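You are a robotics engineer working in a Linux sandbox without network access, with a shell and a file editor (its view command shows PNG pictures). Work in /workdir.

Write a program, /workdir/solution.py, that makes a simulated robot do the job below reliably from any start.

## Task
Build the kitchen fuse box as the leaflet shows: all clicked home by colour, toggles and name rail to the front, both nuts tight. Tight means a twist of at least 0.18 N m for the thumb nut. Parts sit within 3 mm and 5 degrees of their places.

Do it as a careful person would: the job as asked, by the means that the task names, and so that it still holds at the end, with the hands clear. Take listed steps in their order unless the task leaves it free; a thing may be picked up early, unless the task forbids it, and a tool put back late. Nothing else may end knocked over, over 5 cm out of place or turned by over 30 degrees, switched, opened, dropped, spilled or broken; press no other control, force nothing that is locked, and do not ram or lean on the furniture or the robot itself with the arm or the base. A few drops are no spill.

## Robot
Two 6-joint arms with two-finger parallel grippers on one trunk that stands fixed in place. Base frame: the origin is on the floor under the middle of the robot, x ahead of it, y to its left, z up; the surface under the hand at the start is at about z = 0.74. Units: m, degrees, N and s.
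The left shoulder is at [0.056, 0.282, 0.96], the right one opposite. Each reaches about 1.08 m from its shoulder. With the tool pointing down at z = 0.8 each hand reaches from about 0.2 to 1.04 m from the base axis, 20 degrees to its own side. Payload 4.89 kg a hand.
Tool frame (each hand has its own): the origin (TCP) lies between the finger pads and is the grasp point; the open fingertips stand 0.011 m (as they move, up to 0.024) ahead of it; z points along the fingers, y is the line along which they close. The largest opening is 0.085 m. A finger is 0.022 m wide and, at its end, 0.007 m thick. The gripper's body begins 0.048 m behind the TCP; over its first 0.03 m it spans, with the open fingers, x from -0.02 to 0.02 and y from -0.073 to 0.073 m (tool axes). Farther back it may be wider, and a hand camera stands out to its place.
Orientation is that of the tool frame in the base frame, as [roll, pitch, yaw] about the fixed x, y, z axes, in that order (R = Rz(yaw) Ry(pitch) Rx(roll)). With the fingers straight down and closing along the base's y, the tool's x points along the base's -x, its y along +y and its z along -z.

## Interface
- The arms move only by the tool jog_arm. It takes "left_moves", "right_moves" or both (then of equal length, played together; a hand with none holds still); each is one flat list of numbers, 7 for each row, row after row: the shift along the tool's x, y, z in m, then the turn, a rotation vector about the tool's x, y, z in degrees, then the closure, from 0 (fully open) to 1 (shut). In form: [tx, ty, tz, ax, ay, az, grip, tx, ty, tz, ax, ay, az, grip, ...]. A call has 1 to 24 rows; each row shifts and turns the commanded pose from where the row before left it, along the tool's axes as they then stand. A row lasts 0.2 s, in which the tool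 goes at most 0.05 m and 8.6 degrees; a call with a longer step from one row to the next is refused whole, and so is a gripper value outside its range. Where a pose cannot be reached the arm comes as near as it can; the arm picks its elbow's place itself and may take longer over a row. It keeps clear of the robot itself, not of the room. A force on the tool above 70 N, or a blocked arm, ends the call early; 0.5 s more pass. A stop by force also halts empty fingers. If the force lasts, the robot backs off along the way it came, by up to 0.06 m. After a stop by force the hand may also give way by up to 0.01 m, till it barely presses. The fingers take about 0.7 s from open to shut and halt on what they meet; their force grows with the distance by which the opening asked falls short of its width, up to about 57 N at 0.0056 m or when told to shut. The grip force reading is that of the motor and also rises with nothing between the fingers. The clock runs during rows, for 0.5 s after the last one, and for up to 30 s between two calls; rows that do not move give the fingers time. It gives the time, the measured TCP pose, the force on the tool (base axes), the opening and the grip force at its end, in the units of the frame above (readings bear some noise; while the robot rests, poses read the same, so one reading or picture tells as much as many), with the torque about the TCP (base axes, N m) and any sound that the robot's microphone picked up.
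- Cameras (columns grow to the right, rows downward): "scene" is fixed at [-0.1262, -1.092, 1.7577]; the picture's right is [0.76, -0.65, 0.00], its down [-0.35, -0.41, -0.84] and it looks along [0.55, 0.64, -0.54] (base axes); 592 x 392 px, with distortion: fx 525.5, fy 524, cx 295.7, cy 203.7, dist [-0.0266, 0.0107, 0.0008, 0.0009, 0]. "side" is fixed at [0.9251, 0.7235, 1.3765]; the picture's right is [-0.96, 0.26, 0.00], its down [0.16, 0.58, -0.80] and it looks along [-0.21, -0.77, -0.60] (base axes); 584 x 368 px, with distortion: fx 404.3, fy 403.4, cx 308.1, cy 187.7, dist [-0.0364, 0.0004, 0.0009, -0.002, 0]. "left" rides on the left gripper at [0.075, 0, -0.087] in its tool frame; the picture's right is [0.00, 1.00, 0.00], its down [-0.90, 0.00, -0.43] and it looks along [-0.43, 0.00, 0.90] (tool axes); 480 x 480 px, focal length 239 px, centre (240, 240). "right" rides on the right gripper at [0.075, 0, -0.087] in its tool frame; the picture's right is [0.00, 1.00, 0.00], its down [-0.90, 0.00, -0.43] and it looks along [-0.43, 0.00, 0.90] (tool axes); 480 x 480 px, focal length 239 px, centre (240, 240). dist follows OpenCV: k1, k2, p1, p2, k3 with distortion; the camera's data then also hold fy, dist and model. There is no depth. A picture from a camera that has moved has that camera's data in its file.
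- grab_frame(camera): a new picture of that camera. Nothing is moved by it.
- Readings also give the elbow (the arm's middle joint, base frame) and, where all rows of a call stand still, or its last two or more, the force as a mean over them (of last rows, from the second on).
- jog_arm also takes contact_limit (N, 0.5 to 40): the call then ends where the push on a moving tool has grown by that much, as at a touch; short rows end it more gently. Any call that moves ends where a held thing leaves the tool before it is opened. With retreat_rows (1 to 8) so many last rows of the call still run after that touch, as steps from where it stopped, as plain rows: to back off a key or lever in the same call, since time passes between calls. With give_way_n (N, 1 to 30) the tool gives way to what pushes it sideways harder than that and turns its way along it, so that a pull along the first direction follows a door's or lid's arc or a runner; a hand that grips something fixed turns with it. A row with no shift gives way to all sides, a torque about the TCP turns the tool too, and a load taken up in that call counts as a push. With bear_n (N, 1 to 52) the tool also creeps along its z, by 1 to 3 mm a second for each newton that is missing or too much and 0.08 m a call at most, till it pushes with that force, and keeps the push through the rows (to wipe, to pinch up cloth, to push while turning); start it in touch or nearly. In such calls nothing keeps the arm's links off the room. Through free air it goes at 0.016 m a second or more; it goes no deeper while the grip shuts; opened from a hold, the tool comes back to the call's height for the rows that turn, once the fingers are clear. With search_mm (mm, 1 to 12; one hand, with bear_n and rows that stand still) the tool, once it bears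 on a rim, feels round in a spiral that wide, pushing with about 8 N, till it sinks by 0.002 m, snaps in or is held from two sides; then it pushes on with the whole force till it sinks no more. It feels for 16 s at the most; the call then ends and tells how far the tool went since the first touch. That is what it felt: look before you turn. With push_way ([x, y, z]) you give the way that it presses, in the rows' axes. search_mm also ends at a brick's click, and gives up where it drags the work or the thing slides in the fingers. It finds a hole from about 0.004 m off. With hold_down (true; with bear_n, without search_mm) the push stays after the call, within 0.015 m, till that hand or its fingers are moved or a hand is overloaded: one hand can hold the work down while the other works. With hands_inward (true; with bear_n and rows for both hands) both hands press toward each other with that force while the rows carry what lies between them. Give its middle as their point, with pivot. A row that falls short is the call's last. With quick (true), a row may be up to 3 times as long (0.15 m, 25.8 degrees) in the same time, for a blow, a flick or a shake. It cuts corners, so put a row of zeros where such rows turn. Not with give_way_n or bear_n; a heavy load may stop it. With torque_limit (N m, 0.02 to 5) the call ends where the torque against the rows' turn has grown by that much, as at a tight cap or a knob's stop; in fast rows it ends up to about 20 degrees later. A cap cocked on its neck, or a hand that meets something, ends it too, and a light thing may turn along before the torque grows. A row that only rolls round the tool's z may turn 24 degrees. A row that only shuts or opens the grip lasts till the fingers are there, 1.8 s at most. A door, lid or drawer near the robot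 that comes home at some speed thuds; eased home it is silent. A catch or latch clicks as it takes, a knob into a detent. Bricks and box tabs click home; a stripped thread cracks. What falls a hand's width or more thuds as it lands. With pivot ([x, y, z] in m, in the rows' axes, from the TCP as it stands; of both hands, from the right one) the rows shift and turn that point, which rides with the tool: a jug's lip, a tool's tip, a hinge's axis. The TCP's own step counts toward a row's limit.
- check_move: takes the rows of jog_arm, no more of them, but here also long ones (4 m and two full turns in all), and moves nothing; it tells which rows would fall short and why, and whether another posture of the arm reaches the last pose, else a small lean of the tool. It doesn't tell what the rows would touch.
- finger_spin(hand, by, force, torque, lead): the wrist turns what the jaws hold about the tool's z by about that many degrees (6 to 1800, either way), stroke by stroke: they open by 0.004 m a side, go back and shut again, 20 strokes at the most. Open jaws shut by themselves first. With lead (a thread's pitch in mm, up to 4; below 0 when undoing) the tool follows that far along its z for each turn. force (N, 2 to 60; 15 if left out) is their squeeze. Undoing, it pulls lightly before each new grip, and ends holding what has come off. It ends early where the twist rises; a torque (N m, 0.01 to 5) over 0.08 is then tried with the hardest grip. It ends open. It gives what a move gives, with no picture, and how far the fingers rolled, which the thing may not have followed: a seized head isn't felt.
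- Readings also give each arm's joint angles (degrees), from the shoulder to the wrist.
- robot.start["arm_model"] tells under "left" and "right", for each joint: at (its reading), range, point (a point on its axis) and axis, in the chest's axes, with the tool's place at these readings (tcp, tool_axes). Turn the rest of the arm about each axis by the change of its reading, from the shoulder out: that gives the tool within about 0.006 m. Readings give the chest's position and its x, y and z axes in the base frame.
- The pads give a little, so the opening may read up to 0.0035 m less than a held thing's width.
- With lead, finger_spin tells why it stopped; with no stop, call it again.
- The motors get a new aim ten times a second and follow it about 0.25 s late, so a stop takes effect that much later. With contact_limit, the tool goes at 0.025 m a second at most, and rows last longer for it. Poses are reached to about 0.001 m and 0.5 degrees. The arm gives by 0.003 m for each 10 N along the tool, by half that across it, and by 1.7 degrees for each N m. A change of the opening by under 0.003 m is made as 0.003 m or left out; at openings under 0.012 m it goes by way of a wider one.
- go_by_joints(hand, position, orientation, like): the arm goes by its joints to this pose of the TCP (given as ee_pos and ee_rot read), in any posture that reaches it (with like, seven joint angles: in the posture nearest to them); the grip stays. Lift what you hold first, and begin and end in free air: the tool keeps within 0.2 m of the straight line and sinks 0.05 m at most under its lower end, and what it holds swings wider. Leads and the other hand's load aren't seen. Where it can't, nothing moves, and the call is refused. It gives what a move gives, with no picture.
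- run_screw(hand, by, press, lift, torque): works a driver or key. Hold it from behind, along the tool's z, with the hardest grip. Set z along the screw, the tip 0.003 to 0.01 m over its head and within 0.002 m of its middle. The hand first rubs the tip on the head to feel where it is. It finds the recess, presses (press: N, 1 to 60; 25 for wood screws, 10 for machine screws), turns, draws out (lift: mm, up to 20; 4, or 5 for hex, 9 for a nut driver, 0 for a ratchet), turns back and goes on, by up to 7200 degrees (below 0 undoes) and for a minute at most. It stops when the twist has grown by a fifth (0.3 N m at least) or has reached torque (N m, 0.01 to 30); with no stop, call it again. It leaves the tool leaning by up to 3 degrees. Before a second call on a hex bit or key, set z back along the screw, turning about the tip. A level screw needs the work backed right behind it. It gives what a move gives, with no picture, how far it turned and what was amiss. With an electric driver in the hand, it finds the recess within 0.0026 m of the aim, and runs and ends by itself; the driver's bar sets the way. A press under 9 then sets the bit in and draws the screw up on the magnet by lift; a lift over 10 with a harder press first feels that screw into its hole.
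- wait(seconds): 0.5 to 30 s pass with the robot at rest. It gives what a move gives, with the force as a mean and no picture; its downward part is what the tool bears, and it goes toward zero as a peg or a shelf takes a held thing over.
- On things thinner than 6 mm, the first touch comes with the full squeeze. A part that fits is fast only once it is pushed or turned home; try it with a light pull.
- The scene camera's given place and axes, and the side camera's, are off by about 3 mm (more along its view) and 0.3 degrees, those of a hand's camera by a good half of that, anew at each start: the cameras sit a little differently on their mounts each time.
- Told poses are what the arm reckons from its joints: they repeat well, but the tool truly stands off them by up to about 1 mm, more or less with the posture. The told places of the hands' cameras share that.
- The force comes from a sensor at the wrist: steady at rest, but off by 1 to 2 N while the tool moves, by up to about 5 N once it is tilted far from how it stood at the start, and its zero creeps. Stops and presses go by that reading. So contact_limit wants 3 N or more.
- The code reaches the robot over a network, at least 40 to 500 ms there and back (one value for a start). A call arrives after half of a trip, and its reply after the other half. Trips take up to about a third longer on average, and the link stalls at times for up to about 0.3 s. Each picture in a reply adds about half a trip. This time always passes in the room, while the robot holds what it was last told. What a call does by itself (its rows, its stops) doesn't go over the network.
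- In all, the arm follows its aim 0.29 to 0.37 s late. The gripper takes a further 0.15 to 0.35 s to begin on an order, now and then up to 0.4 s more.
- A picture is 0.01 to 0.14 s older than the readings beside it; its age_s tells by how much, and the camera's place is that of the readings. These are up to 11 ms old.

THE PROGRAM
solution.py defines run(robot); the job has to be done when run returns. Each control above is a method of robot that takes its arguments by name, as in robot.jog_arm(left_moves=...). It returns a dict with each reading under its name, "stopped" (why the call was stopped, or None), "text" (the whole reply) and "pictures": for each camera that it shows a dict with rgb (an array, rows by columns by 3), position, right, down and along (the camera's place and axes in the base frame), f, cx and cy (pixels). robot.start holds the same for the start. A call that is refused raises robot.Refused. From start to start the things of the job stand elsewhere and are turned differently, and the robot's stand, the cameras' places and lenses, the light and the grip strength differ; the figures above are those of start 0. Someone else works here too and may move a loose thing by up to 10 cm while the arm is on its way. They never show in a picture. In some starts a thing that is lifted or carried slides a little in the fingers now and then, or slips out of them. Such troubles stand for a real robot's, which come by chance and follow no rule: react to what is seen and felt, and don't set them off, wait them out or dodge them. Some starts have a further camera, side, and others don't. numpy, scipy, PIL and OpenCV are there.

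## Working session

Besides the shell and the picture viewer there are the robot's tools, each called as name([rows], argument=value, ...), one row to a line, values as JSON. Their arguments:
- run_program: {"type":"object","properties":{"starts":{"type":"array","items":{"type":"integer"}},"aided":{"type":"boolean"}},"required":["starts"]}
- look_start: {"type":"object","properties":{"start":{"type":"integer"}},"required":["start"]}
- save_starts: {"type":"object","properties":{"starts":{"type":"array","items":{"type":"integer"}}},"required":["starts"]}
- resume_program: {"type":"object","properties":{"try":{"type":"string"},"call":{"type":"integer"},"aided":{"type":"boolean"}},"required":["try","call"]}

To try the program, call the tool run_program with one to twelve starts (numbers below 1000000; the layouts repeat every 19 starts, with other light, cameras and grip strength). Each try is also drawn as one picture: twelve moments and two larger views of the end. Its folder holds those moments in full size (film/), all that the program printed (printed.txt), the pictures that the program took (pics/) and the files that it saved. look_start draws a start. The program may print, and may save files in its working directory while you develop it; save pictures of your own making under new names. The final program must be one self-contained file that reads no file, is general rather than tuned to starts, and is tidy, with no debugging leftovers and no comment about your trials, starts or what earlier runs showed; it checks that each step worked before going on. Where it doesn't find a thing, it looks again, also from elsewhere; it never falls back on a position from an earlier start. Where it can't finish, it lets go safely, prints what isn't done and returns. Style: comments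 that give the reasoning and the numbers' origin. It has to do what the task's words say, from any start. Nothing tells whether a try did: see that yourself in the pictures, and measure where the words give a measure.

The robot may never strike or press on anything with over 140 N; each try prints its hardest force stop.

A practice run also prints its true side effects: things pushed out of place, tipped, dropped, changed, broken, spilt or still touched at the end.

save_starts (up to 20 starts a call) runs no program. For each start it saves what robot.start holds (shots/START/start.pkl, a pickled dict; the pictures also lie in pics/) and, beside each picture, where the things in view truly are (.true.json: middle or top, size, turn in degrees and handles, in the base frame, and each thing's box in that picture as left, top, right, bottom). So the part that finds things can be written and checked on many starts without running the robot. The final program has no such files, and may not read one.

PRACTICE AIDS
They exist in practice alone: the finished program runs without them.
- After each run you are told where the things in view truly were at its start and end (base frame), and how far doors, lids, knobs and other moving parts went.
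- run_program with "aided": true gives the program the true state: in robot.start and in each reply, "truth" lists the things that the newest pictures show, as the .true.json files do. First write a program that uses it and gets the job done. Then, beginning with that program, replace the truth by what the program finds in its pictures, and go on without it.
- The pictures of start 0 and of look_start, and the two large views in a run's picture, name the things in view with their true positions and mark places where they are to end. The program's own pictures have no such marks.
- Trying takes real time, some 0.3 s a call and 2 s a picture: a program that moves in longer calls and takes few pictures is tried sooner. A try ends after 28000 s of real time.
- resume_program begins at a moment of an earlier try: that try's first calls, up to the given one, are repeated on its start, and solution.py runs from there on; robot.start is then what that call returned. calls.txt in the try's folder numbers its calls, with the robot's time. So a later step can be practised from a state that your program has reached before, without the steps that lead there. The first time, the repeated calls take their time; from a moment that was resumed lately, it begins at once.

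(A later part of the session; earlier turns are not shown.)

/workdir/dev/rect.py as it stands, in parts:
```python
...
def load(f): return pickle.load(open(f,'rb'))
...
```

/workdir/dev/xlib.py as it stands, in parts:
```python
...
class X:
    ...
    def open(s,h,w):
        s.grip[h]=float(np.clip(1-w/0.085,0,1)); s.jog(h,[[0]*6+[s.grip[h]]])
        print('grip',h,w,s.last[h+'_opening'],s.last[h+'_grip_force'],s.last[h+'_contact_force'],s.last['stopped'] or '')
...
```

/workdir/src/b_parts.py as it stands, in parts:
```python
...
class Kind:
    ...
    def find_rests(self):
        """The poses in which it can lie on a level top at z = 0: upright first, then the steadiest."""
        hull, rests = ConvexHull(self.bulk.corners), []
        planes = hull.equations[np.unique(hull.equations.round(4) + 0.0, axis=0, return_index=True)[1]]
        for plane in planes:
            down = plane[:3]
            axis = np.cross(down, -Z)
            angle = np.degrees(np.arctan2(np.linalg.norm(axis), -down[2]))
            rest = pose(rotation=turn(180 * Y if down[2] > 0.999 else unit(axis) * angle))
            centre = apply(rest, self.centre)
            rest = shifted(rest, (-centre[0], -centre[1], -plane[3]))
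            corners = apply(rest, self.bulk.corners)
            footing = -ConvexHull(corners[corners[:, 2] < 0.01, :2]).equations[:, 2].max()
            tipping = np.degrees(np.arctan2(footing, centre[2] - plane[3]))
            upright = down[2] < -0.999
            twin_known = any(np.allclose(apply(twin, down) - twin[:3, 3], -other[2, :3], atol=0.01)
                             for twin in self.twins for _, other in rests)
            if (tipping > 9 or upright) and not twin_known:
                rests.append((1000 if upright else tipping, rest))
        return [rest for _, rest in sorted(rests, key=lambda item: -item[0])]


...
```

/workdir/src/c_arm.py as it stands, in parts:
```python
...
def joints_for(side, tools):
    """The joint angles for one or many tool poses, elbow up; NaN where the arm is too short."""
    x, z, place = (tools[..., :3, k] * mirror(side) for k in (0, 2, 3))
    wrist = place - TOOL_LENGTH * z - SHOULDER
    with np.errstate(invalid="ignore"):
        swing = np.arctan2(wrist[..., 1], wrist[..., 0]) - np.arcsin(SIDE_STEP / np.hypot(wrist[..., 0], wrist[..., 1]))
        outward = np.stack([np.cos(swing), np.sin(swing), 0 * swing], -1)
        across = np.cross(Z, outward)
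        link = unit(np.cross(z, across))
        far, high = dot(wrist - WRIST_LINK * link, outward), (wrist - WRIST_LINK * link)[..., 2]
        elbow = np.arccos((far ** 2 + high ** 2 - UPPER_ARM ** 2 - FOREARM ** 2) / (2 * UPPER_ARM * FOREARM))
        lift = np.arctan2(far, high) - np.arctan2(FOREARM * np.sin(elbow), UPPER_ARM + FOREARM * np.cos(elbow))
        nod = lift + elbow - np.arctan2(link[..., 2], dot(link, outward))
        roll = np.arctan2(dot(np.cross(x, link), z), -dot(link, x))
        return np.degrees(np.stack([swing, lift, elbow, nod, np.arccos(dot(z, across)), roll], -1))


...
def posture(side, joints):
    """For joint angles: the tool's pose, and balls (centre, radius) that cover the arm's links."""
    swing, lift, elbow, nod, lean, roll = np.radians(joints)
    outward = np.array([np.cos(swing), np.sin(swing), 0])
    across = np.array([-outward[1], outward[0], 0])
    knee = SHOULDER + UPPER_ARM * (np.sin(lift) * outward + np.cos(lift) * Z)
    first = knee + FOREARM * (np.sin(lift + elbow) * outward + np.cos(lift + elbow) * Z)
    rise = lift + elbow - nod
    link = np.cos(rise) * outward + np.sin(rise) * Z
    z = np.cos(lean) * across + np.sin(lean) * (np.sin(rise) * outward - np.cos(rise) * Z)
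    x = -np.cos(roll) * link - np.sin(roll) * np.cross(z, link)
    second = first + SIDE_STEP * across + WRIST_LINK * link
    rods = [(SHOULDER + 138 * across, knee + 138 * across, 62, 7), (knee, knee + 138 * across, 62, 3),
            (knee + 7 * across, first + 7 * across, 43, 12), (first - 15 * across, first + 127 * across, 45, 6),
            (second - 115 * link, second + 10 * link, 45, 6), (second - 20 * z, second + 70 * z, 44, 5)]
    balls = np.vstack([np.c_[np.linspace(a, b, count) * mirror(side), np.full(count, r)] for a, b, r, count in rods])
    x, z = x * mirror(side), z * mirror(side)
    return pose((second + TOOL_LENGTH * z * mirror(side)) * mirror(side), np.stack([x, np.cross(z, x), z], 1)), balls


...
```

```bash
cd /workdir; sed -i 's/180 \* Y if down\[2\] > 0.999 else/180 * Y if down[2] > 0.999999 else/; s/upright = down\[2\] < -0.999$/upright = down[2] < -0.999999/' src/b_parts.py; python3 dev/t1.py
```

```text
load 0.3772130012512207
earth leakage switch 734 42 [[-0.0, -0.0, -1.0], [-1.0, -0.0, -0.0], [1.0, -0.0, -0.0], [0.0, 0.2, 0.98], [-0.0, -1.0, -0.0], [-0.0, 1.0, -0.0], [0.0, -0.77, 0.64], [0.0, 0.77, 0.64]]
red breaker 594 42 [[-0.0, -0.0, -1.0], [-1.0, -0.0, -0.0], [1.0, -0.0, -0.0], [0.0, -0.77, 0.64], [0.0, 0.77, 0.64], [-0.0, -1.0, -0.0], [-0.0, 1.0, -0.0], [0.0, 0.2, 0.98]]
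neutral bar 236 12 [[-0.0, -0.0, -1.0], [-0.0, -1.0, -0.0], [0.0, -0.0, 1.0], [-1.0, -0.0, -0.0]]
busbar 585 18 [[-0.0, -0.0, -1.0], [-0.0, -0.35, -0.94], [0.0, 0.44, 0.9], [-0.0, -1.0, -0.0], [-0.0, 0.93, -0.36]]
cover 2814 96 [[-0.0, -0.0, -1.0], [-0.0, 0.11, 0.99], [-0.0, -1.0, -0.0], [-0.0, 1.0, -0.0]]
thumb nut 168 26 [[-0.0, -0.0, -1.0], [-0.26, -0.97, -0.0], [-0.97, 0.26, -0.0], [-0.71, 0.71, -0.0], [-0.97, -0.26, -0.0], [-0.26, 0.97, -0.0], [-0.71, -0.71, -0.0]]
0.0 0.0 0.0 0.0 0.0 0.0 left [11.8 28.3 72.  65.3 55.  51.8] [ 11.8  28.3  72.  135.3  55.   51.8]
right [16.3 39.7 51.9 56.7 54.9 56.4] [ 16.3  39.7  51.9 126.6  54.9  56.4]
492 148 0.012248516082763672
```

```bash
cd /workdir; sed -i 's/nod = lift + elbow - np.arctan2(link/nod = lift + elbow + np.arctan2(link/; s/rise = lift + elbow - nod/rise = nod - lift - elbow/' src/c_arm.py; python3 dev/t1.py | tail -3; python3 - <<'E'
import pickle,numpy as np
d=pickle.load(open('/workdir/shots/0/start.pkl','rb'))
np.set_printoptions(precision=3,suppress=True)
print([k for k in d]); 
for s in ('left','right'):
    m=d['arm_model'][s]
    for j in range(7): print(s,j,m['at'][j],m['range'][j],np.array(m['point'][j]),np.array(m['axis'][j]))
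print({k:(v if k!='rgb' else v.shape) for k,v in d['pictures']['left'].items()})
E
cat dev/xlib.py dev/e4.py
```

```text
0.0 0.0 0.0 0.0 0.0 0.0 left [ 11.8  28.3  72.  135.3  55.   51.8] [ 11.8  28.3  72.  135.3  55.   51.8]
right [ 16.3  39.7  51.9 126.6  54.9  56.4] [ 16.3  39.7  51.9 126.6  54.9  56.4]
492 148 0.008428812026977539
['stopped', 'text', 't', 'left_ee_pos', 'left_ee_rot', 'left_contact_force', 'left_moment', 'left_opening', 'left_grip_force', 'left_joint angles', 'left_elbow', 'right_ee_pos', 'right_ee_rot', 'right_contact_force', 'right_moment', 'right_opening', 'right_grip_force', 'right_joint angles', 'right_elbow', 'chest position', 'chest axes', 'pictures', 'arm_model']
left 0 1.77 [-170.0, 170.0] [0.06 0.42 0.  ] [ 0.  0. -1.]
left 1 8.34 [-95.0, 112.0] [0.056 0.282 0.   ] [0.031 1.    0.   ]
left 2 0.0 [0.0, 0.0] [0.056 0.282 0.   ] [0. 0. 0.]
left 3 101.98 [2.0, 164.0] [0.121 0.411 0.42 ] [0.031 1.    0.   ]
left 4 110.31 [-66.0, 273.0] [0.489 0.4   0.284] [-0.031 -1.     0.   ]
left 5 90.0 [-170.0, 170.0] [0.485 0.273 0.284] [ 1.    -0.031 -0.   ]
left 6 1.77 [-175.0, 175.0] [0.585 0.27  0.184] [ 0. -0.  1.]
right 0 6.31 [-170.0, 170.0] [ 0.06 -0.42  0.  ] [0. 0. 1.]
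right 1 19.72 [-95.0, 112.0] [ 0.045 -0.283  0.   ] [-0.11   0.994  0.   ]
right 2 0.0 [0.0, 0.0] [ 0.045 -0.283  0.   ] [0. 0. 0.]
right 3 81.93 [2.0, 164.0] [ 0.202 -0.397  0.4  ] [-0.11   0.994  0.   ]
right 4 101.64 [-66.0, 273.0] [ 0.583 -0.355  0.321] [ 0.11  -0.994  0.   ]
right 5 89.94 [-170.0, 170.0] [ 0.569 -0.229  0.321] [-0.994 -0.11   0.   ]
right 6 6.39 [-175.0, 175.0] [ 0.669 -0.218  0.221] [-0.     0.001 -1.   ]
{'position': array([0.51 , 0.269, 1.09 ]), 'right': array([-0.001,  1.   ,  0.001]), 'down': array([0.902, 0.001, 0.431]), 'along': array([ 0.431,  0.001, -0.902]), 'f': 239.1, 'cx': 240.0, 'cy': 240.0, 'age_s': 0.034, 'rgb': (480, 480, 3)}
import numpy as np, cv2, pickle, time
from scipy.spatial.transform import Rotation as Rot
np.set_printoptions(precision=4, suppress=True, linewidth=200)
def rot(rpy): return Rot.from_euler('xyz', rpy, degrees=True).as_matrix()
def rv(v): return Rot.from_rotvec(np.radians(v)).as_matrix()
DOWN = rot([180,0,180])
CAM = np.array([0.075,0,-0.087])
class X:
    def __init__(s, robot):
        s.r=robot; s.last=robot.start; s.grip={'left':0.,'right':0.}; s.n=0
        s.cmd={h:s.pose(h) for h in('left','right')}
    def pose(s,h): return np.array(s.last[h+'_ee_pos'],float), rot(s.last[h+'_ee_rot'])
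    def rows(s,h,p,R,step=0.045,ang=8.,frm=None):
        p0,R0=frm or s.cmd[h]
        w=Rot.from_matrix(R0.T@R).as_rotvec()
        n=max(1,int(np.ceil(max(np.linalg.norm(p-p0)/step,np.degrees(np.linalg.norm(w))/ang))))
        out=[]
        for i in range(n):
            Ri=R0@Rot.from_rotvec(w*i/n).as_matrix()
            out.append([*(Ri.T@(p-p0)/n),*np.degrees(w/n),s.grip[h]])
        return out
    def jog(s,h,rows,**k):
        s.last=s.r.jog_arm(**{h+'_moves':[float(x) for r in rows for x in r]},**k)
        return s.last
    def move(s,h,p,R=None,step=0.045,ang=8.,**k):
        p=np.array(p,float); R=s.cmd[h][1] if R is None else R
        rows=s.rows(h,p,R,step,ang)
        for i in range(0,len(rows),24):
            s.jog(h,rows[i:i+24],**k)
            if s.last['stopped']: break
        s.cmd[h]=s.pose(h) if s.last['stopped'] else (p,R)
        q,Q=s.pose(h)
        if np.linalg.norm(q-p)>0.006 and not s.last['stopped']: print('SHORT',s.last['text'][-400:]); s.cmd[h]=(q,Q)
        print('move',h,p,'err mm',(q-p)*1000,'deg',np.degrees(Rot.from_matrix(Q@R.T).as_rotvec()).round(2),'F',s.last[h+'_contact_force'],'open',s.last[h+'_opening'],'t',s.last['t'],s.last['stopped'] or '')
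        return s.last
    def open(s,h,w):
        s.grip[h]=float(np.clip(1-w/0.085,0,1)); s.jog(h,[[0]*6+[s.grip[h]]])
        print('grip',h,w,s.last[h+'_opening'],s.last[h+'_grip_force'],s.last[h+'_contact_force'],s.last['stopped'] or '')
    def shot(s,h,name):
        r=s.r.grab_frame(camera=h); p=dict(r['pictures'][h]); p['truth']=r.get('truth')
        if h in('left','right'): p['tool']=s.pose(h); p['opening']=s.last[h+'_opening']
        pickle.dump(p,open(name+'.pkl','wb')); cv2.imwrite(name+'.png',p['rgb'][...,::-1]); return p
    def look(s,h,cam,R,name):
        s.move(h,np.array(cam)-R@CAM,R); return s.shot(h,name)
def thing(st,name): return [t for t in st['truth'] if t['name']==name]

def camR(look, up_hint):
    """tool orientation such that the camera looks along look and the fingers lie toward up_hint in the picture"""
    a=np.array(look,float); a/=np.linalg.norm(a); d=np.array(up_hint,float); d=d-a*(a@d); d/=np.linalg.norm(d)
    C=np.stack([np.cross(d,a),d,a],1)
    s_,c_=0.4311,0.9023
    T=np.stack([[0,1,0],[-c_,0,-s_],[-s_,0,c_]],1)
    return Rot.from_matrix(C@T.T).as_matrix()
def tip(w): return (11+np.sqrt(57.5**2-(37-(85-w)/2)**2)-44)/1000
STD=('t:','left_ee','right_ee','left_con','right_con','left_mom','right_mom','left_op','right_op','left_gr','right_gr','left_jo','right_jo','left_el','right_el','chest','left joints','right joints')
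def extra(r): return ' | '.join(l for l in r['text'].split('\n') if not l.startswith(STD))
def show(x,h,tag,ref):
    r=x.last; d=(np.array(r[h+'_ee_pos'])-ref)*1000
    print(f"  {tag} t={r['t']} d=({d[0]:.1f},{d[1]:.1f},{d[2]:.1f}) rot={r[h+'_ee_rot']} F={r[h+'_contact_force']} M={r[h+'_moment']} w={r[h+'_opening']} g={r[h+'_grip_force']}",r['stopped'] or '',extra(r))
def goto(x,h,p,R=None,**k):
    p=np.array(p,float); R=x.cmd[h][1] if R is None else R; step=k.pop('step',0.045)
    rows=x.rows(h,p,R,step)
    for i in range(0,len(rows),24):
        x.jog(h,rows[i:i+24],**k)
        if x.last['stopped']: break
    x.cmd[h]=x.pose(h) if x.last['stopped'] else (p,R)
    if extra(x.last): print('   !',x.last['stopped'],extra(x.last))
def run(robot):
    x=X(robot); b=np.array(thing(robot.start,'fuse box base')[0]['centre']); b[2]=0.7506
    P=lambda u,v,z: b+np.array([v,-u,z])/1000
    def truth(h,name,tag):
        p=x.shot(h,tag)
        for t in p['truth']:
            if t['name']==name: c=(np.array(t['centre'])-b)*1000; print('   truth',name,(-c[1]).round(1),c[0].round(1),c[2].round(1),t['yaw'],t['tilt'],t['foot_top_z'])
    def place(h,name,src,dst,w,R,pre,hi,tag,stepz=1.5,fmax=42):
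        print('==',tag)
        x.grip[h]=1-(w+20)/85; T=np.array([0,0,tip(w)])
        s=P(*src)+T; d=P(*dst)+T
        goto(x,h,[s[0],s[1],b[2]+0.15],R); goto(x,h,s,R); show(x,h,'at',s)
        x.grip[h]=1.; x.jog(h,[[0]*6+[1]]); show(x,h,'shut',s)
        goto(x,h,[s[0],s[1],d[2]+hi/1000]); show(x,h,'lifted',s)
        goto(x,h,d+[0,0,hi/1000]); goto(x,h,d+[0,0,pre/1000]); show(x,h,'above',d); truth(h,name,tag+'_a')
        goto(x,h,d+[0,0,-0.002],step=0.001,contact_limit=4); show(x,h,'touch',d)
        for i in range(16):
            goto(x,h,x.cmd[h][0]-[0,0,stepz/1000]); show(x,h,f'cmd{(x.cmd[h][0][2]-d[2])*1000:.1f}',d)
            if x.last[h+'_contact_force'][2]>fmax or 'click' in x.last['text'] or abs(x.last[h+'_contact_force'][2])>fmax: break
        goto(x,h,[x.cmd[h][0][0],x.cmd[h][0][1],x.pose(h)[0][2]+0.0025]); show(x,h,'pull',d)
        x.grip[h]=1-(w+10)/85; x.jog(h,[[0]*6+[x.grip[h]]]); show(x,h,'open',d)
        goto(x,h,[d[0],d[1],b[2]+0.15]); truth(h,name,tag+'_b')
    goto(x,'left',[0.5,0.5,1.05],DOWN)
    RL=rv([0,0,-90])@DOWN   # camera on the left
    nb=thing(robot.start,'neutral bar')[0]; c=(np.array(nb['centre'])-b)*1000
    if nb['tilt']==0:
        x.grip['right']=0.6; goto(x,'right',P(-c[1],c[0],150),rv([0,0,nb['yaw']])@DOWN)
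        goto(x,'right',P(-c[1],c[0],8)+[0,0,tip(14)]); x.grip['right']=1; x.jog('right',[[0]*6+[1]]); goto(x,'right',P(-c[1],c[0],30)); 
        goto(x,'right',P(-c[1],c[0],40),RL); goto(x,'right',P(-c[1],c[0],8.3)+[0,0,tip(14)]); x.grip['right']=0.6; x.jog('right',[[0]*6+[0.6]]); goto(x,'right',P(-c[1],c[0],100))
        place('right','neutral bar',(-c[1],c[0],8),(-45,59,25.4+8),14,RL,12,60,'nbar')
    place('right','earth leakage switch',(200,-50,46),(-54,0,25.4+46),45,RL,28,85,'rcd')
    for k,(n,u,v) in enumerate([('hob',330,80),('appliance',270,-50),('appliance',190,80),('socket',260,80),('socket',375,-50),('light',322,-50)]):
        place('right',n+' breaker',(u+4,v,46),(-27+18*k+4,0,25.4+46),45,RL,48,85,f'brk{k}',stepz=1.5 if k<2 else 3)
    goto(x,'right',[0.55,-0.45,1.05],DOWN)
    RR=rv([0,0,90])@DOWN
    place('left','comb busbar',(-315,-79-9.5,13+12.5),(0,-51.5,25.4+36+12.5),7,RL,14,60,'bus')
    place('left','fuse box cover',(-277,90-40,61.5),(0,-40,25.4+61.5),12,RL,30,90,'cover',stepz=3,fmax=20)
    h='left'; s=P(-190,-100,6)+[0,0,tip(27)]; d=P(-100,0,85.4+6)+[0,0,tip(27)]
    x.grip[h]=0.4; goto(x,h,s+[0,0,0.12],DOWN); goto(x,h,s); x.grip[h]=1; x.jog(h,[[0]*6+[1]]); show(x,h,'shut',s)
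    goto(x,h,s+[0,0,0.12]); goto(x,h,d+[0,0,0.035]); goto(x,h,d+[0,0,0.018]); truth(h,'thumb nut','nut_a')
    goto(x,h,d,step=0.001,contact_limit=4); show(x,h,'touch',d)
    x.jog(h,[[0]*6+[1]]*2,bear_n=8,search_mm=3); show(x,h,'search',d); truth(h,'thumb nut','nut_b')
    for i in range(2):
        x.last=robot.finger_spin(hand=h,by=720,force=20,torque=0.25,lead=1.0); show(x,h,'spin',d); truth(h,'thumb nut',f'nut_c{i}')
```

View /workdir/tmp/v.png

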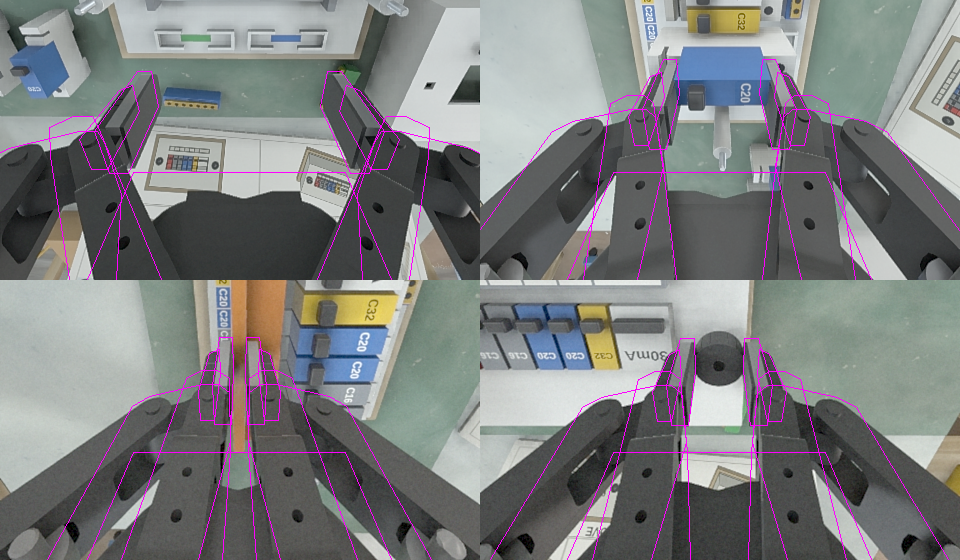

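```bash
cd /workdir; grep -E "^  (at|open|shut|above|touch) " runs/005_start2/printed.txt | cut -c1-230 | head -40; grep -m8 "^move" runs/004_start2/printed.txt | cut -c1-220; cat dev/fitdim.py | sed -n 1,200p | grep -n "def match" -A38; python3 - <<'E'
import pickle
for s in range(19):
    d=pickle.load(open(f'/workdir/shots/{s}/start.pkl','rb'))
    print(s,[ (d['pictures'][h]['f'],d['pictures'][h]['cx'],'dist' in d['pictures'][h]) for h in('left','right')],d['left_ee_pos'],d['right_ee_pos'],d['left_ee_rot'],d['chest position'])
E
```

```text
  at t=18.4 d=(-0.1,1.3,-0.2) rot=[-179.9, 0.1, 89.9] F=[0.0, 0.3, 0.3] M=[-0.04, -0.02, 0.02] w=0.0335 g=0.1  
  shut t=20.1 d=(-0.2,1.3,-0.3) rot=[-179.9, 0.1, 89.9] F=[0.1, 0.2, 0.6] M=[-0.03, -0.03, -0.01] w=0.014 g=47.7  left_mean force: [0.29, -0.25, -0.14] | right_mean force: [0.18, 0.12, 0.44]
  above t=24.5 d=(-0.6,0.9,12.2) rot=[-179.9, 0.1, 90.0] F=[0.0, -0.1, -0.3] M=[0.0, -0.02, 0.03] w=0.014 g=47.2  
  touch t=28.9 d=(-0.3,0.9,1.6) rot=[-179.9, 0.1, 90.0] F=[0.5, -0.1, 1.1] M=[0.03, 0.02, 0.01] w=0.014 g=47.4 stopped in row 15 (right hand): the force on the tool changed by as much as was asked; the commanded pose now lies on t
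  open t=50.1 d=(0.1,1.3,0.2) rot=[179.8, 0.1, 90.0] F=[0.6, 0.1, -0.2] M=[-0.01, 0.06, 0.0] w=0.0236 g=0.0  left_mean force: [0.11, -0.09, 0.2] | right_mean force: [0.56, -0.04, 0.09]
  at t=55.5 d=(0.1,-0.1,-0.8) rot=[179.9, -0.3, 90.0] F=[0.3, -0.2, 0.3] M=[0.03, 0.04, 0.01] w=0.0648 g=0.0  
  shut t=57.9 d=(-0.1,-0.1,-1.0) rot=[179.9, -0.3, 90.0] F=[-0.9, 0.2, 0.3] M=[-0.01, -0.04, -0.01] w=0.0448 g=47.1  left_mean force: [0.21, 0.0, 0.37] | right_mean force: [-0.13, -0.08, 0.65]
  above t=63.1 d=(-0.3,-0.3,27.6) rot=[179.9, -0.3, 90.0] F=[0.3, -0.5, -2.1] M=[0.07, 0.03, 0.0] w=0.0448 g=47.1  
  touch t=71.1 d=(-0.3,-0.2,1.1) rot=[179.9, -0.3, 90.0] F=[0.4, -0.3, -1.9] M=[0.07, 0.0, 0.01] w=0.0448 g=47.4 stopped in row 5 (right hand): the force on the tool changed by as much as was asked; the commanded pose now lies on 
  open t=91.5 d=(0.3,-0.1,-0.6) rot=[179.8, -0.3, 90.0] F=[0.2, -0.2, -0.1] M=[0.0, 0.02, 0.0] w=0.0552 g=0.0  left_mean force: [0.04, -0.03, 0.17] | right_mean force: [0.29, -0.27, -0.53]
  at t=97.3 d=(0.3,0.5,0.5) rot=[179.8, -0.1, 90.1] F=[0.0, -0.1, -0.1] M=[0.0, -0.01, 0.01] w=0.0652 g=0.2  
  shut t=99.8 d=(0.2,0.4,0.4) rot=[179.8, -0.1, 90.1] F=[-0.2, -0.3, 0.6] M=[0.03, 0.0, 0.0] w=0.0448 g=47.5  left_mean force: [-0.13, -0.1, -0.09] | right_mean force: [0.14, -0.16, 0.16]
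  above t=105.2 d=(-0.3,0.7,48.1) rot=[180.0, 0.0, 90.1] F=[0.2, -0.2, -0.9] M=[0.0, 0.02, 0.02] w=0.0448 g=47.9  
  touch t=117.0 d=(0.0,0.5,2.3) rot=[180.0, 0.0, 90.1] F=[0.3, 0.3, 0.8] M=[-0.04, 0.0, 0.0] w=0.0448 g=47.4 stopped in row 24 (right hand): the force on the tool changed by as much as was asked; the commanded pose now lies on the
  open t=137.3 d=(0.5,1.0,1.1) rot=[179.8, -0.3, 90.1] F=[0.2, -0.3, 0.0] M=[0.04, 0.01, 0.01] w=0.0548 g=0.1  left_mean force: [-0.03, -0.21, 0.03] | right_mean force: [0.37, -0.32, 0.17]
  at t=142.9 d=(-0.3,0.4,0.3) rot=[179.9, 0.2, 90.1] F=[0.3, -0.1, 0.1] M=[0.02, 0.03, 0.02] w=0.0648 g=0.0  
  shut t=145.3 d=(-0.5,0.4,0.5) rot=[179.8, 0.2, 90.1] F=[-0.2, 0.2, 0.4] M=[-0.04, 0.03, 0.03] w=0.0448 g=46.9  left_mean force: [-0.09, -0.08, 0.08] | right_mean force: [0.04, 0.04, 0.3]
  above t=150.5 d=(-0.7,0.4,48.1) rot=[179.9, 0.1, 90.1] F=[0.0, -0.1, -1.3] M=[-0.01, -0.01, 0.0] w=0.0448 g=46.8  
  touch t=162.5 d=(-0.3,0.5,2.6) rot=[179.5, 0.0, 90.0] F=[0.8, 0.3, 0.2] M=[-0.02, -0.03, 0.0] w=0.0448 g=47.0 stopped in row 24 (right hand): the force on the tool changed by as much as was asked; the commanded pose now lies on 
  open t=182.6 d=(0.9,1.0,1.4) rot=[179.8, -0.2, 90.1] F=[-0.1, 0.0, -0.1] M=[0.01, -0.03, 0.01] w=0.0548 g=0.0  left_mean force: [0.13, -0.05, -0.11] | right_mean force: [0.13, -0.19, -0.15]
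  at t=187.7 d=(-0.8,-0.2,-0.5) rot=[-179.4, 0.0, 90.2] F=[0.2, -0.4, 0.0] M=[0.05, 0.03, 0.01] w=0.0648 g=0.1  
  shut t=190.2 d=(-1.0,-0.3,-0.3) rot=[-179.4, 0.0, 90.2] F=[-0.2, -0.6, -0.3] M=[0.07, -0.03, -0.01] w=0.0448 g=47.6  left_mean force: [0.14, -0.03, -0.06] | right_mean force: [-0.2, -0.33, -0.03]
  above t=194.9 d=(-0.5,-0.1,47.7) rot=[-179.4, 0.0, 90.2] F=[0.0, -0.2, -1.2] M=[0.01, -0.01, 0.0] w=0.0448 g=47.9  
  touch t=208.3 d=(0.3,0.4,1.5) rot=[-179.5, 0.0, 90.2] F=[1.0, 0.0, 1.3] M=[0.0, -0.11, 0.0] w=0.0448 g=47.4 stopped in row 3 (right hand): the force on the tool changed by as much as was asked; the commanded pose now lies on the
  open t=220.4 d=(0.6,0.3,0.4) rot=[-179.7, -0.3, 90.1] F=[-0.1, -0.2, 0.2] M=[0.02, -0.05, 0.02] w=0.0548 g=0.0  left_mean force: [0.16, -0.07, 0.07] | right_mean force: [-0.11, -0.26, -0.05]
  at t=225.6 d=(-1.6,-1.2,0.4) rot=[179.9, 0.0, 90.1] F=[0.0, 0.1, 0.1] M=[-0.03, -0.01, 0.01] w=0.0648 g=0.1  
  shut t=227.9 d=(-1.8,-1.3,0.6) rot=[179.8, 0.0, 90.1] F=[0.3, -0.3, 0.2] M=[0.03, 0.04, 0.02] w=0.0448 g=47.4  left_mean force: [0.29, -0.18, -0.22] | right_mean force: [-0.09, -0.14, 0.2]
  above t=232.8 d=(-1.0,-0.2,47.9) rot=[179.8, 0.0, 90.1] F=[-0.3, -0.3, -1.6] M=[0.03, -0.08, 0.0] w=0.0448 g=47.2  
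  touch t=244.7 d=(-0.2,-0.6,2.2) rot=[179.7, 0.0, 90.1] F=[0.5, 0.2, 0.7] M=[-0.03, -0.15, 0.0] w=0.0448 g=46.7 stopped in row 24 (right hand): the force on the tool changed by as much as was asked; the commanded pose now lies on
  open t=256.9 d=(0.7,-0.4,1.3) rot=[179.7, -0.2, 90.1] F=[-0.3, 0.3, 0.2] M=[-0.05, -0.06, 0.01] w=0.0548 g=0.0  left_mean force: [0.19, -0.22, -0.09] | right_mean force: [0.0, -0.08, 0.04]
  at t=262.6 d=(-1.8,-0.8,5.2) rot=[180.0, 0.8, 89.6] F=[-2.0, -0.8, 9.4] M=[-0.44, -0.06, -0.01] w=0.0652 g=0.0  
  shut t=265.0 d=(-1.5,-0.8,5.3) rot=[-180.0, 0.7, 89.7] F=[-1.6, -1.3, 12.7] M=[-0.2, -0.23, 0.05] w=0.0448 g=47.1  left_mean force: [0.09, -0.19, -0.1] | right_mean force: [-1.74, -0.96, 11.62]
  above t=270.2 d=(-0.2,-0.2,48.4) rot=[-179.8, 0.0, 89.7] F=[-0.1, -0.2, -1.0] M=[0.0, -0.04, 0.02] w=0.0448 g=46.8  
  touch t=281.4 d=(0.0,-0.3,7.2) rot=[179.9, 0.1, 89.7] F=[0.2, -0.4, 0.3] M=[-0.02, -0.09, 0.03] w=0.0448 g=46.8 stopped in row 21 (right hand): the force on the tool changed by as much as was asked; the commanded pose now lies o
  open t=293.7 d=(0.6,-0.2,5.7) rot=[180.0, -0.2, 89.7] F=[-0.2, -0.2, -0.6] M=[0.02, -0.04, 0.01] w=0.0552 g=0.0  left_mean force: [0.3, -0.08, 0.28] | right_mean force: [-0.16, -0.4, -0.35]
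  at t=299.2 d=(-0.6,-0.7,-0.1) rot=[-179.3, 0.0, 90.2] F=[-0.1, -0.2, -0.4] M=[0.02, -0.04, 0.03] w=0.0652 g=0.0  
  shut t=301.6 d=(-0.5,-0.8,0.1) rot=[-179.4, 0.0, 90.2] F=[0.0, 0.0, -0.2] M=[-0.01, -0.02, 0.02] w=0.0448 g=47.5  left_mean force: [0.36, 0.06, -0.26] | right_mean force: [0.03, -0.04, -0.15]
  above t=306.6 d=(-0.8,-0.1,47.3) rot=[-179.6, 0.0, 90.2] F=[0.0, -0.1, -1.1] M=[-0.01, -0.02, 0.01] w=0.0448 g=47.5  
  touch t=318.5 d=(0.2,-0.1,2.1) rot=[-179.8, 0.0, 90.2] F=[0.1, 0.3, 0.2] M=[-0.03, -0.13, 0.0] w=0.0448 g=47.4 stopped in row 24 (right hand): the force on the tool changed by as much as was asked; the commanded pose now lies on
  open t=330.8 d=(0.6,0.0,0.6) rot=[179.9, -0.2, 90.1] F=[-0.5, 0.4, -0.4] M=[-0.09, -0.07, 0.01] w=0.0548 g=0.2  left_mean force: [0.01, -0.13, -0.17] | right_mean force: [-0.11, -0.05, -0.45]
move left [0.45 0.6  1.1 ] err mm [-0.1 -0.2  0.6] deg [-0.2 -0.2 -0. ] F [0.4, -0.2, 0.2] open 0.0853 t 2.8 
move right [ 0.6  -0.15  1.1 ] err mm [0.2 0.7 0.5] deg [-0.2 -0.1 -0. ] F [-0.4, -0.1, 0.5] open 0.0853 t 5.0 
move right [ 0.9829 -0.13    1.0318] err mm [ 0.1459  0.6    -0.2932] deg [-0.15  0.33 -0.13] F [-0.5, -1.1, -0.3] open 0.0853 t 7.9 
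move right [0.9829 0.01   1.0318] err mm [-0.2541  0.7     0.2068] deg [-0.07 -0.17  0.03] F [-0.4, -0.8, -1.0] open 0.0853 t 10.1 
move right [ 0.6  -0.1   1.05] err mm [-0.5  0.7 -0.5] deg [ 0.  -0.5  0.2] F [0.1, 0.2, 0.2] open 0.0853 t 13.3 
move right [ 0.6796 -0.05    0.9016] err mm [-0.4016  0.3     0.0971] deg [-0.1   0.16  0.19] F [0.1, 0.3, 0.5] open 0.0853 t 15.2 
move right [ 0.6796 -0.05    0.9516] err mm [-0.5016  0.9    -0.1029] deg [-0.1  -0.04  0.19] F [0.0, 0.1, -0.6] open 0.0853 t 17.0 
move right [ 0.6217 -0.05    0.8997] err mm [-0.0788  0.2    -0.0698] deg [ 0.    0.06 -0.1 ] F [0.0, -0.2, 0.1] open 0.0853 t 18.8 
61:def match(v,cam,scene,k,r):
62-    sh,W=scene[k]; Pw=apply(W,sh.edge_points); uv,z=project(v,cam,Pw); u2,_=project(v,cam,Pw+sh.edge_ways@W[:3,:3].T)
63-    ok=(z>30)&(z<330)&(uv.min(1)>8)&(uv[:,0]<472)&((uv[:,1]<270)|((uv[:,1]<395)&(abs(uv[:,0]-240)<75)))&(np.linalg.norm(u2-uv,axis=1)>0.3*v['f']/z)
64-    i=np.where(ok)[0]
65-    if not len(i): return i,np.zeros((0,2)),np.zeros((0,2)),np.zeros(0)
66-    t=unit(u2-uv)[i]; n=np.c_[-t[:,1],t[:,0]]; uv=uv[i]; d=np.linalg.norm(Pw[i]-cam[:3,3],axis=1)
67-    Ta,Ca,Na=cast(scene,cam[:3,3],rays(v,cam,uv-0.3*n)); Tb,Cb,Nb=cast(scene,cam[:3,3],rays(v,cam,uv+0.3*n))
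68-    _,Ca2,_=cast(scene,cam[:3,3],rays(v,cam,uv-2*n)); _,Cb2,_=cast(scene,cam[:3,3],rays(v,cam,uv+2*n))
69-    diff=Cb-Ca; mag=np.linalg.norm(diff,axis=1)
70-    ok=(abs(np.minimum(Ta,Tb)-d)<1.0)&(mag>20)&(np.linalg.norm(Ca2-Ca,axis=1)<12)&(np.linalg.norm(Cb2-Cb,axis=1)<12)
71-    i,t,n,uv,diff,mag=i[ok],t[ok],n[ok],uv[ok],diff[ok],mag[ok]
72-    if not len(i): return i,np.zeros((0,2)),np.zeros((0,2)),np.zeros(0)
73-    s=np.arange(-r-1,r+1.01,0.5); prof=0
74-    for a in(-1,0,1):
75-        q=(uv[:,None]+s[None,:,None]*n[:,None]+a*t[:,None]).astype(np.float32); prof=prof+cv2.remap(v['img'],q[...,0],q[...,1],cv2.INTER_CUBIC)/3
76-    g=np.einsum('nsc,nc->ns',prof[:,2:]-prof[:,:-2],unit(diff)); s=s[1:-1]
77-    pk=(g[:,1:-1]>=g[:,:-2])&(g[:,1:-1]>g[:,2:]); sc=np.where(pk,np.minimum(g[:,1:-1],mag[:,None]*0.5)*np.exp(-0.5*(s[1:-1]/r)**2),0); j=sc.argmax(1)+1; a=np.arange(len(j))
78-    g0,g1,g2=g[a,j-1],g[a,j],g[a,j+1]; off=s[j]+0.25*(g0-g2)/(g0-2*g1+g2-1e-6); ok=(sc.max(1)>6)
79-    return i[ok],n[ok],(uv+off[:,None]*n)[ok],np.minimum(1,g1[ok]/25)
0 [(239.1, 240.0, False), (239.1, 240.0, False)] [0.5848, 0.2695, 1.0023] [0.6687, -0.2176, 1.039] [180.0, 0.0, -180.0] [-0.0001, -0.0001, 0.96]
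1 [(239.1, 240.0, False), (239.1, 240.0, False)] [0.704, 0.3452, 1.0111] [0.5316, -0.1797, 1.0686] [180.0, 0.0, -180.0] [0.0, -0.0, 0.9599]
2 [(239.1, 240.0, False), (239.1, 240.0, False)] [0.5364, 0.1629, 1.0736] [0.6807, -0.3886, 1.0681] [-179.9, 0.1, -180.0] [0.0002, -0.0001, 0.9601]
3 [(239.1, 240.0, False), (239.1, 240.0, False)] [0.5353, 0.1665, 1.0184] [0.5177, -0.2147, 1.0663] [-180.0, 0.0, 180.0] [-0.0, -0.0, 0.9599]
4 [(239.1, 240.0, False), (239.1, 240.0, False)] [0.6635, 0.2001, 0.9972] [0.6151, -0.3645, 1.03] [-180.0, 0.0, -180.0] [-0.0001, -0.0001, 0.96]
5 [(239.1, 240.0, False), (239.1, 240.0, False)] [0.6521, 0.4063, 1.0804] [0.5439, -0.1332, 1.0856] [180.0, 0.0, 180.0] [0.0, 0.0002, 0.96]
6 [(239.1, 240.0, False), (239.1, 240.0, False)] [0.6325, 0.2414, 1.0418] [0.5421, -0.3193, 1.059] [180.0, 0.0, -180.0] [-0.0002, 0.0001, 0.96]
7 [(239.1, 240.0, False), (239.1, 240.0, False)] [0.5719, 0.2856, 1.0689] [0.604, -0.1963, 1.0212] [180.0, 0.0, -180.0] [-0.0001, -0.0, 0.9599]
8 [(239.1, 240.0, False), (239.1, 240.0, False)] [0.4977, 0.2574, 1.098] [0.6338, -0.1745, 1.0698] [180.0, 0.0, -180.0] [0.0001, -0.0001, 0.96]
9 [(239.1, 240.0, False), (239.1, 240.0, False)] [0.6022, 0.2184, 1.0181] [0.6622, -0.4469, 1.0926] [-180.0, 0.0, 180.0] [-0.0001, -0.0002, 0.96]
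10 [(239.1, 240.0, False), (239.1, 240.0, False)] [0.7025, 0.3388, 1.0407] [0.6062, -0.2191, 1.0096] [180.0, 0.0, 180.0] [-0.0, -0.0001, 0.96]
11 [(239.1, 240.0, False), (239.1, 240.0, False)] [0.5828, 0.3362, 1.0599] [0.5405, -0.1485, 1.1049] [-180.0, 0.0, -180.0] [-0.0001, 0.0002, 0.9599]
12 [(239.1, 240.0, False), (239.1, 240.0, False)] [0.5994, 0.3793, 1.0714] [0.3975, -0.5938, 1.0375] [180.0, 0.0, 179.9] [0.0001, -0.0, 0.96]
13 [(239.1, 240.0, False), (239.1, 240.0, False)] [0.581, 0.2529, 1.0897] [0.6762, -0.3494, 1.048] [-180.0, 0.0, 179.9] [-0.0003, 0.0001, 0.9601]
14 [(239.1, 240.0, False), (239.1, 240.0, False)] [0.6331, 0.3602, 1.068] [0.5948, -0.182, 1.096] [-180.0, 0.1, 180.0] [-0.0, -0.0001, 0.9602]
15 [(239.1, 240.0, False), (239.1, 240.0, False)] [0.5512, 0.1021, 1.0182] [0.5937, -0.2761, 0.9985] [180.0, 0.0, -180.0] [0.0, 0.0003, 0.9601]
16 [(239.1, 240.0, False), (239.1, 240.0, False)] [0.5223, 0.2031, 1.102] [0.66, -0.4069, 1.0856] [180.0, 0.0, 180.0] [-0.0001, -0.0001, 0.96]
17 [(239.1, 240.0, False), (239.1, 240.0, False)] [0.5111, 0.2281, 1.075] [0.6818, -0.2788, 1.0472] [179.9, -0.1, 179.9] [-0.0001, 0.0, 0.9601]
18 [(239.1, 240.0, False), (239.1, 240.0, False)] [0.6897, 0.2197, 1.0151] [0.4907, -0.271, 1.0667] [-180.0, 0.0, -180.0] [0.0001, 0.0, 0.96]
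```

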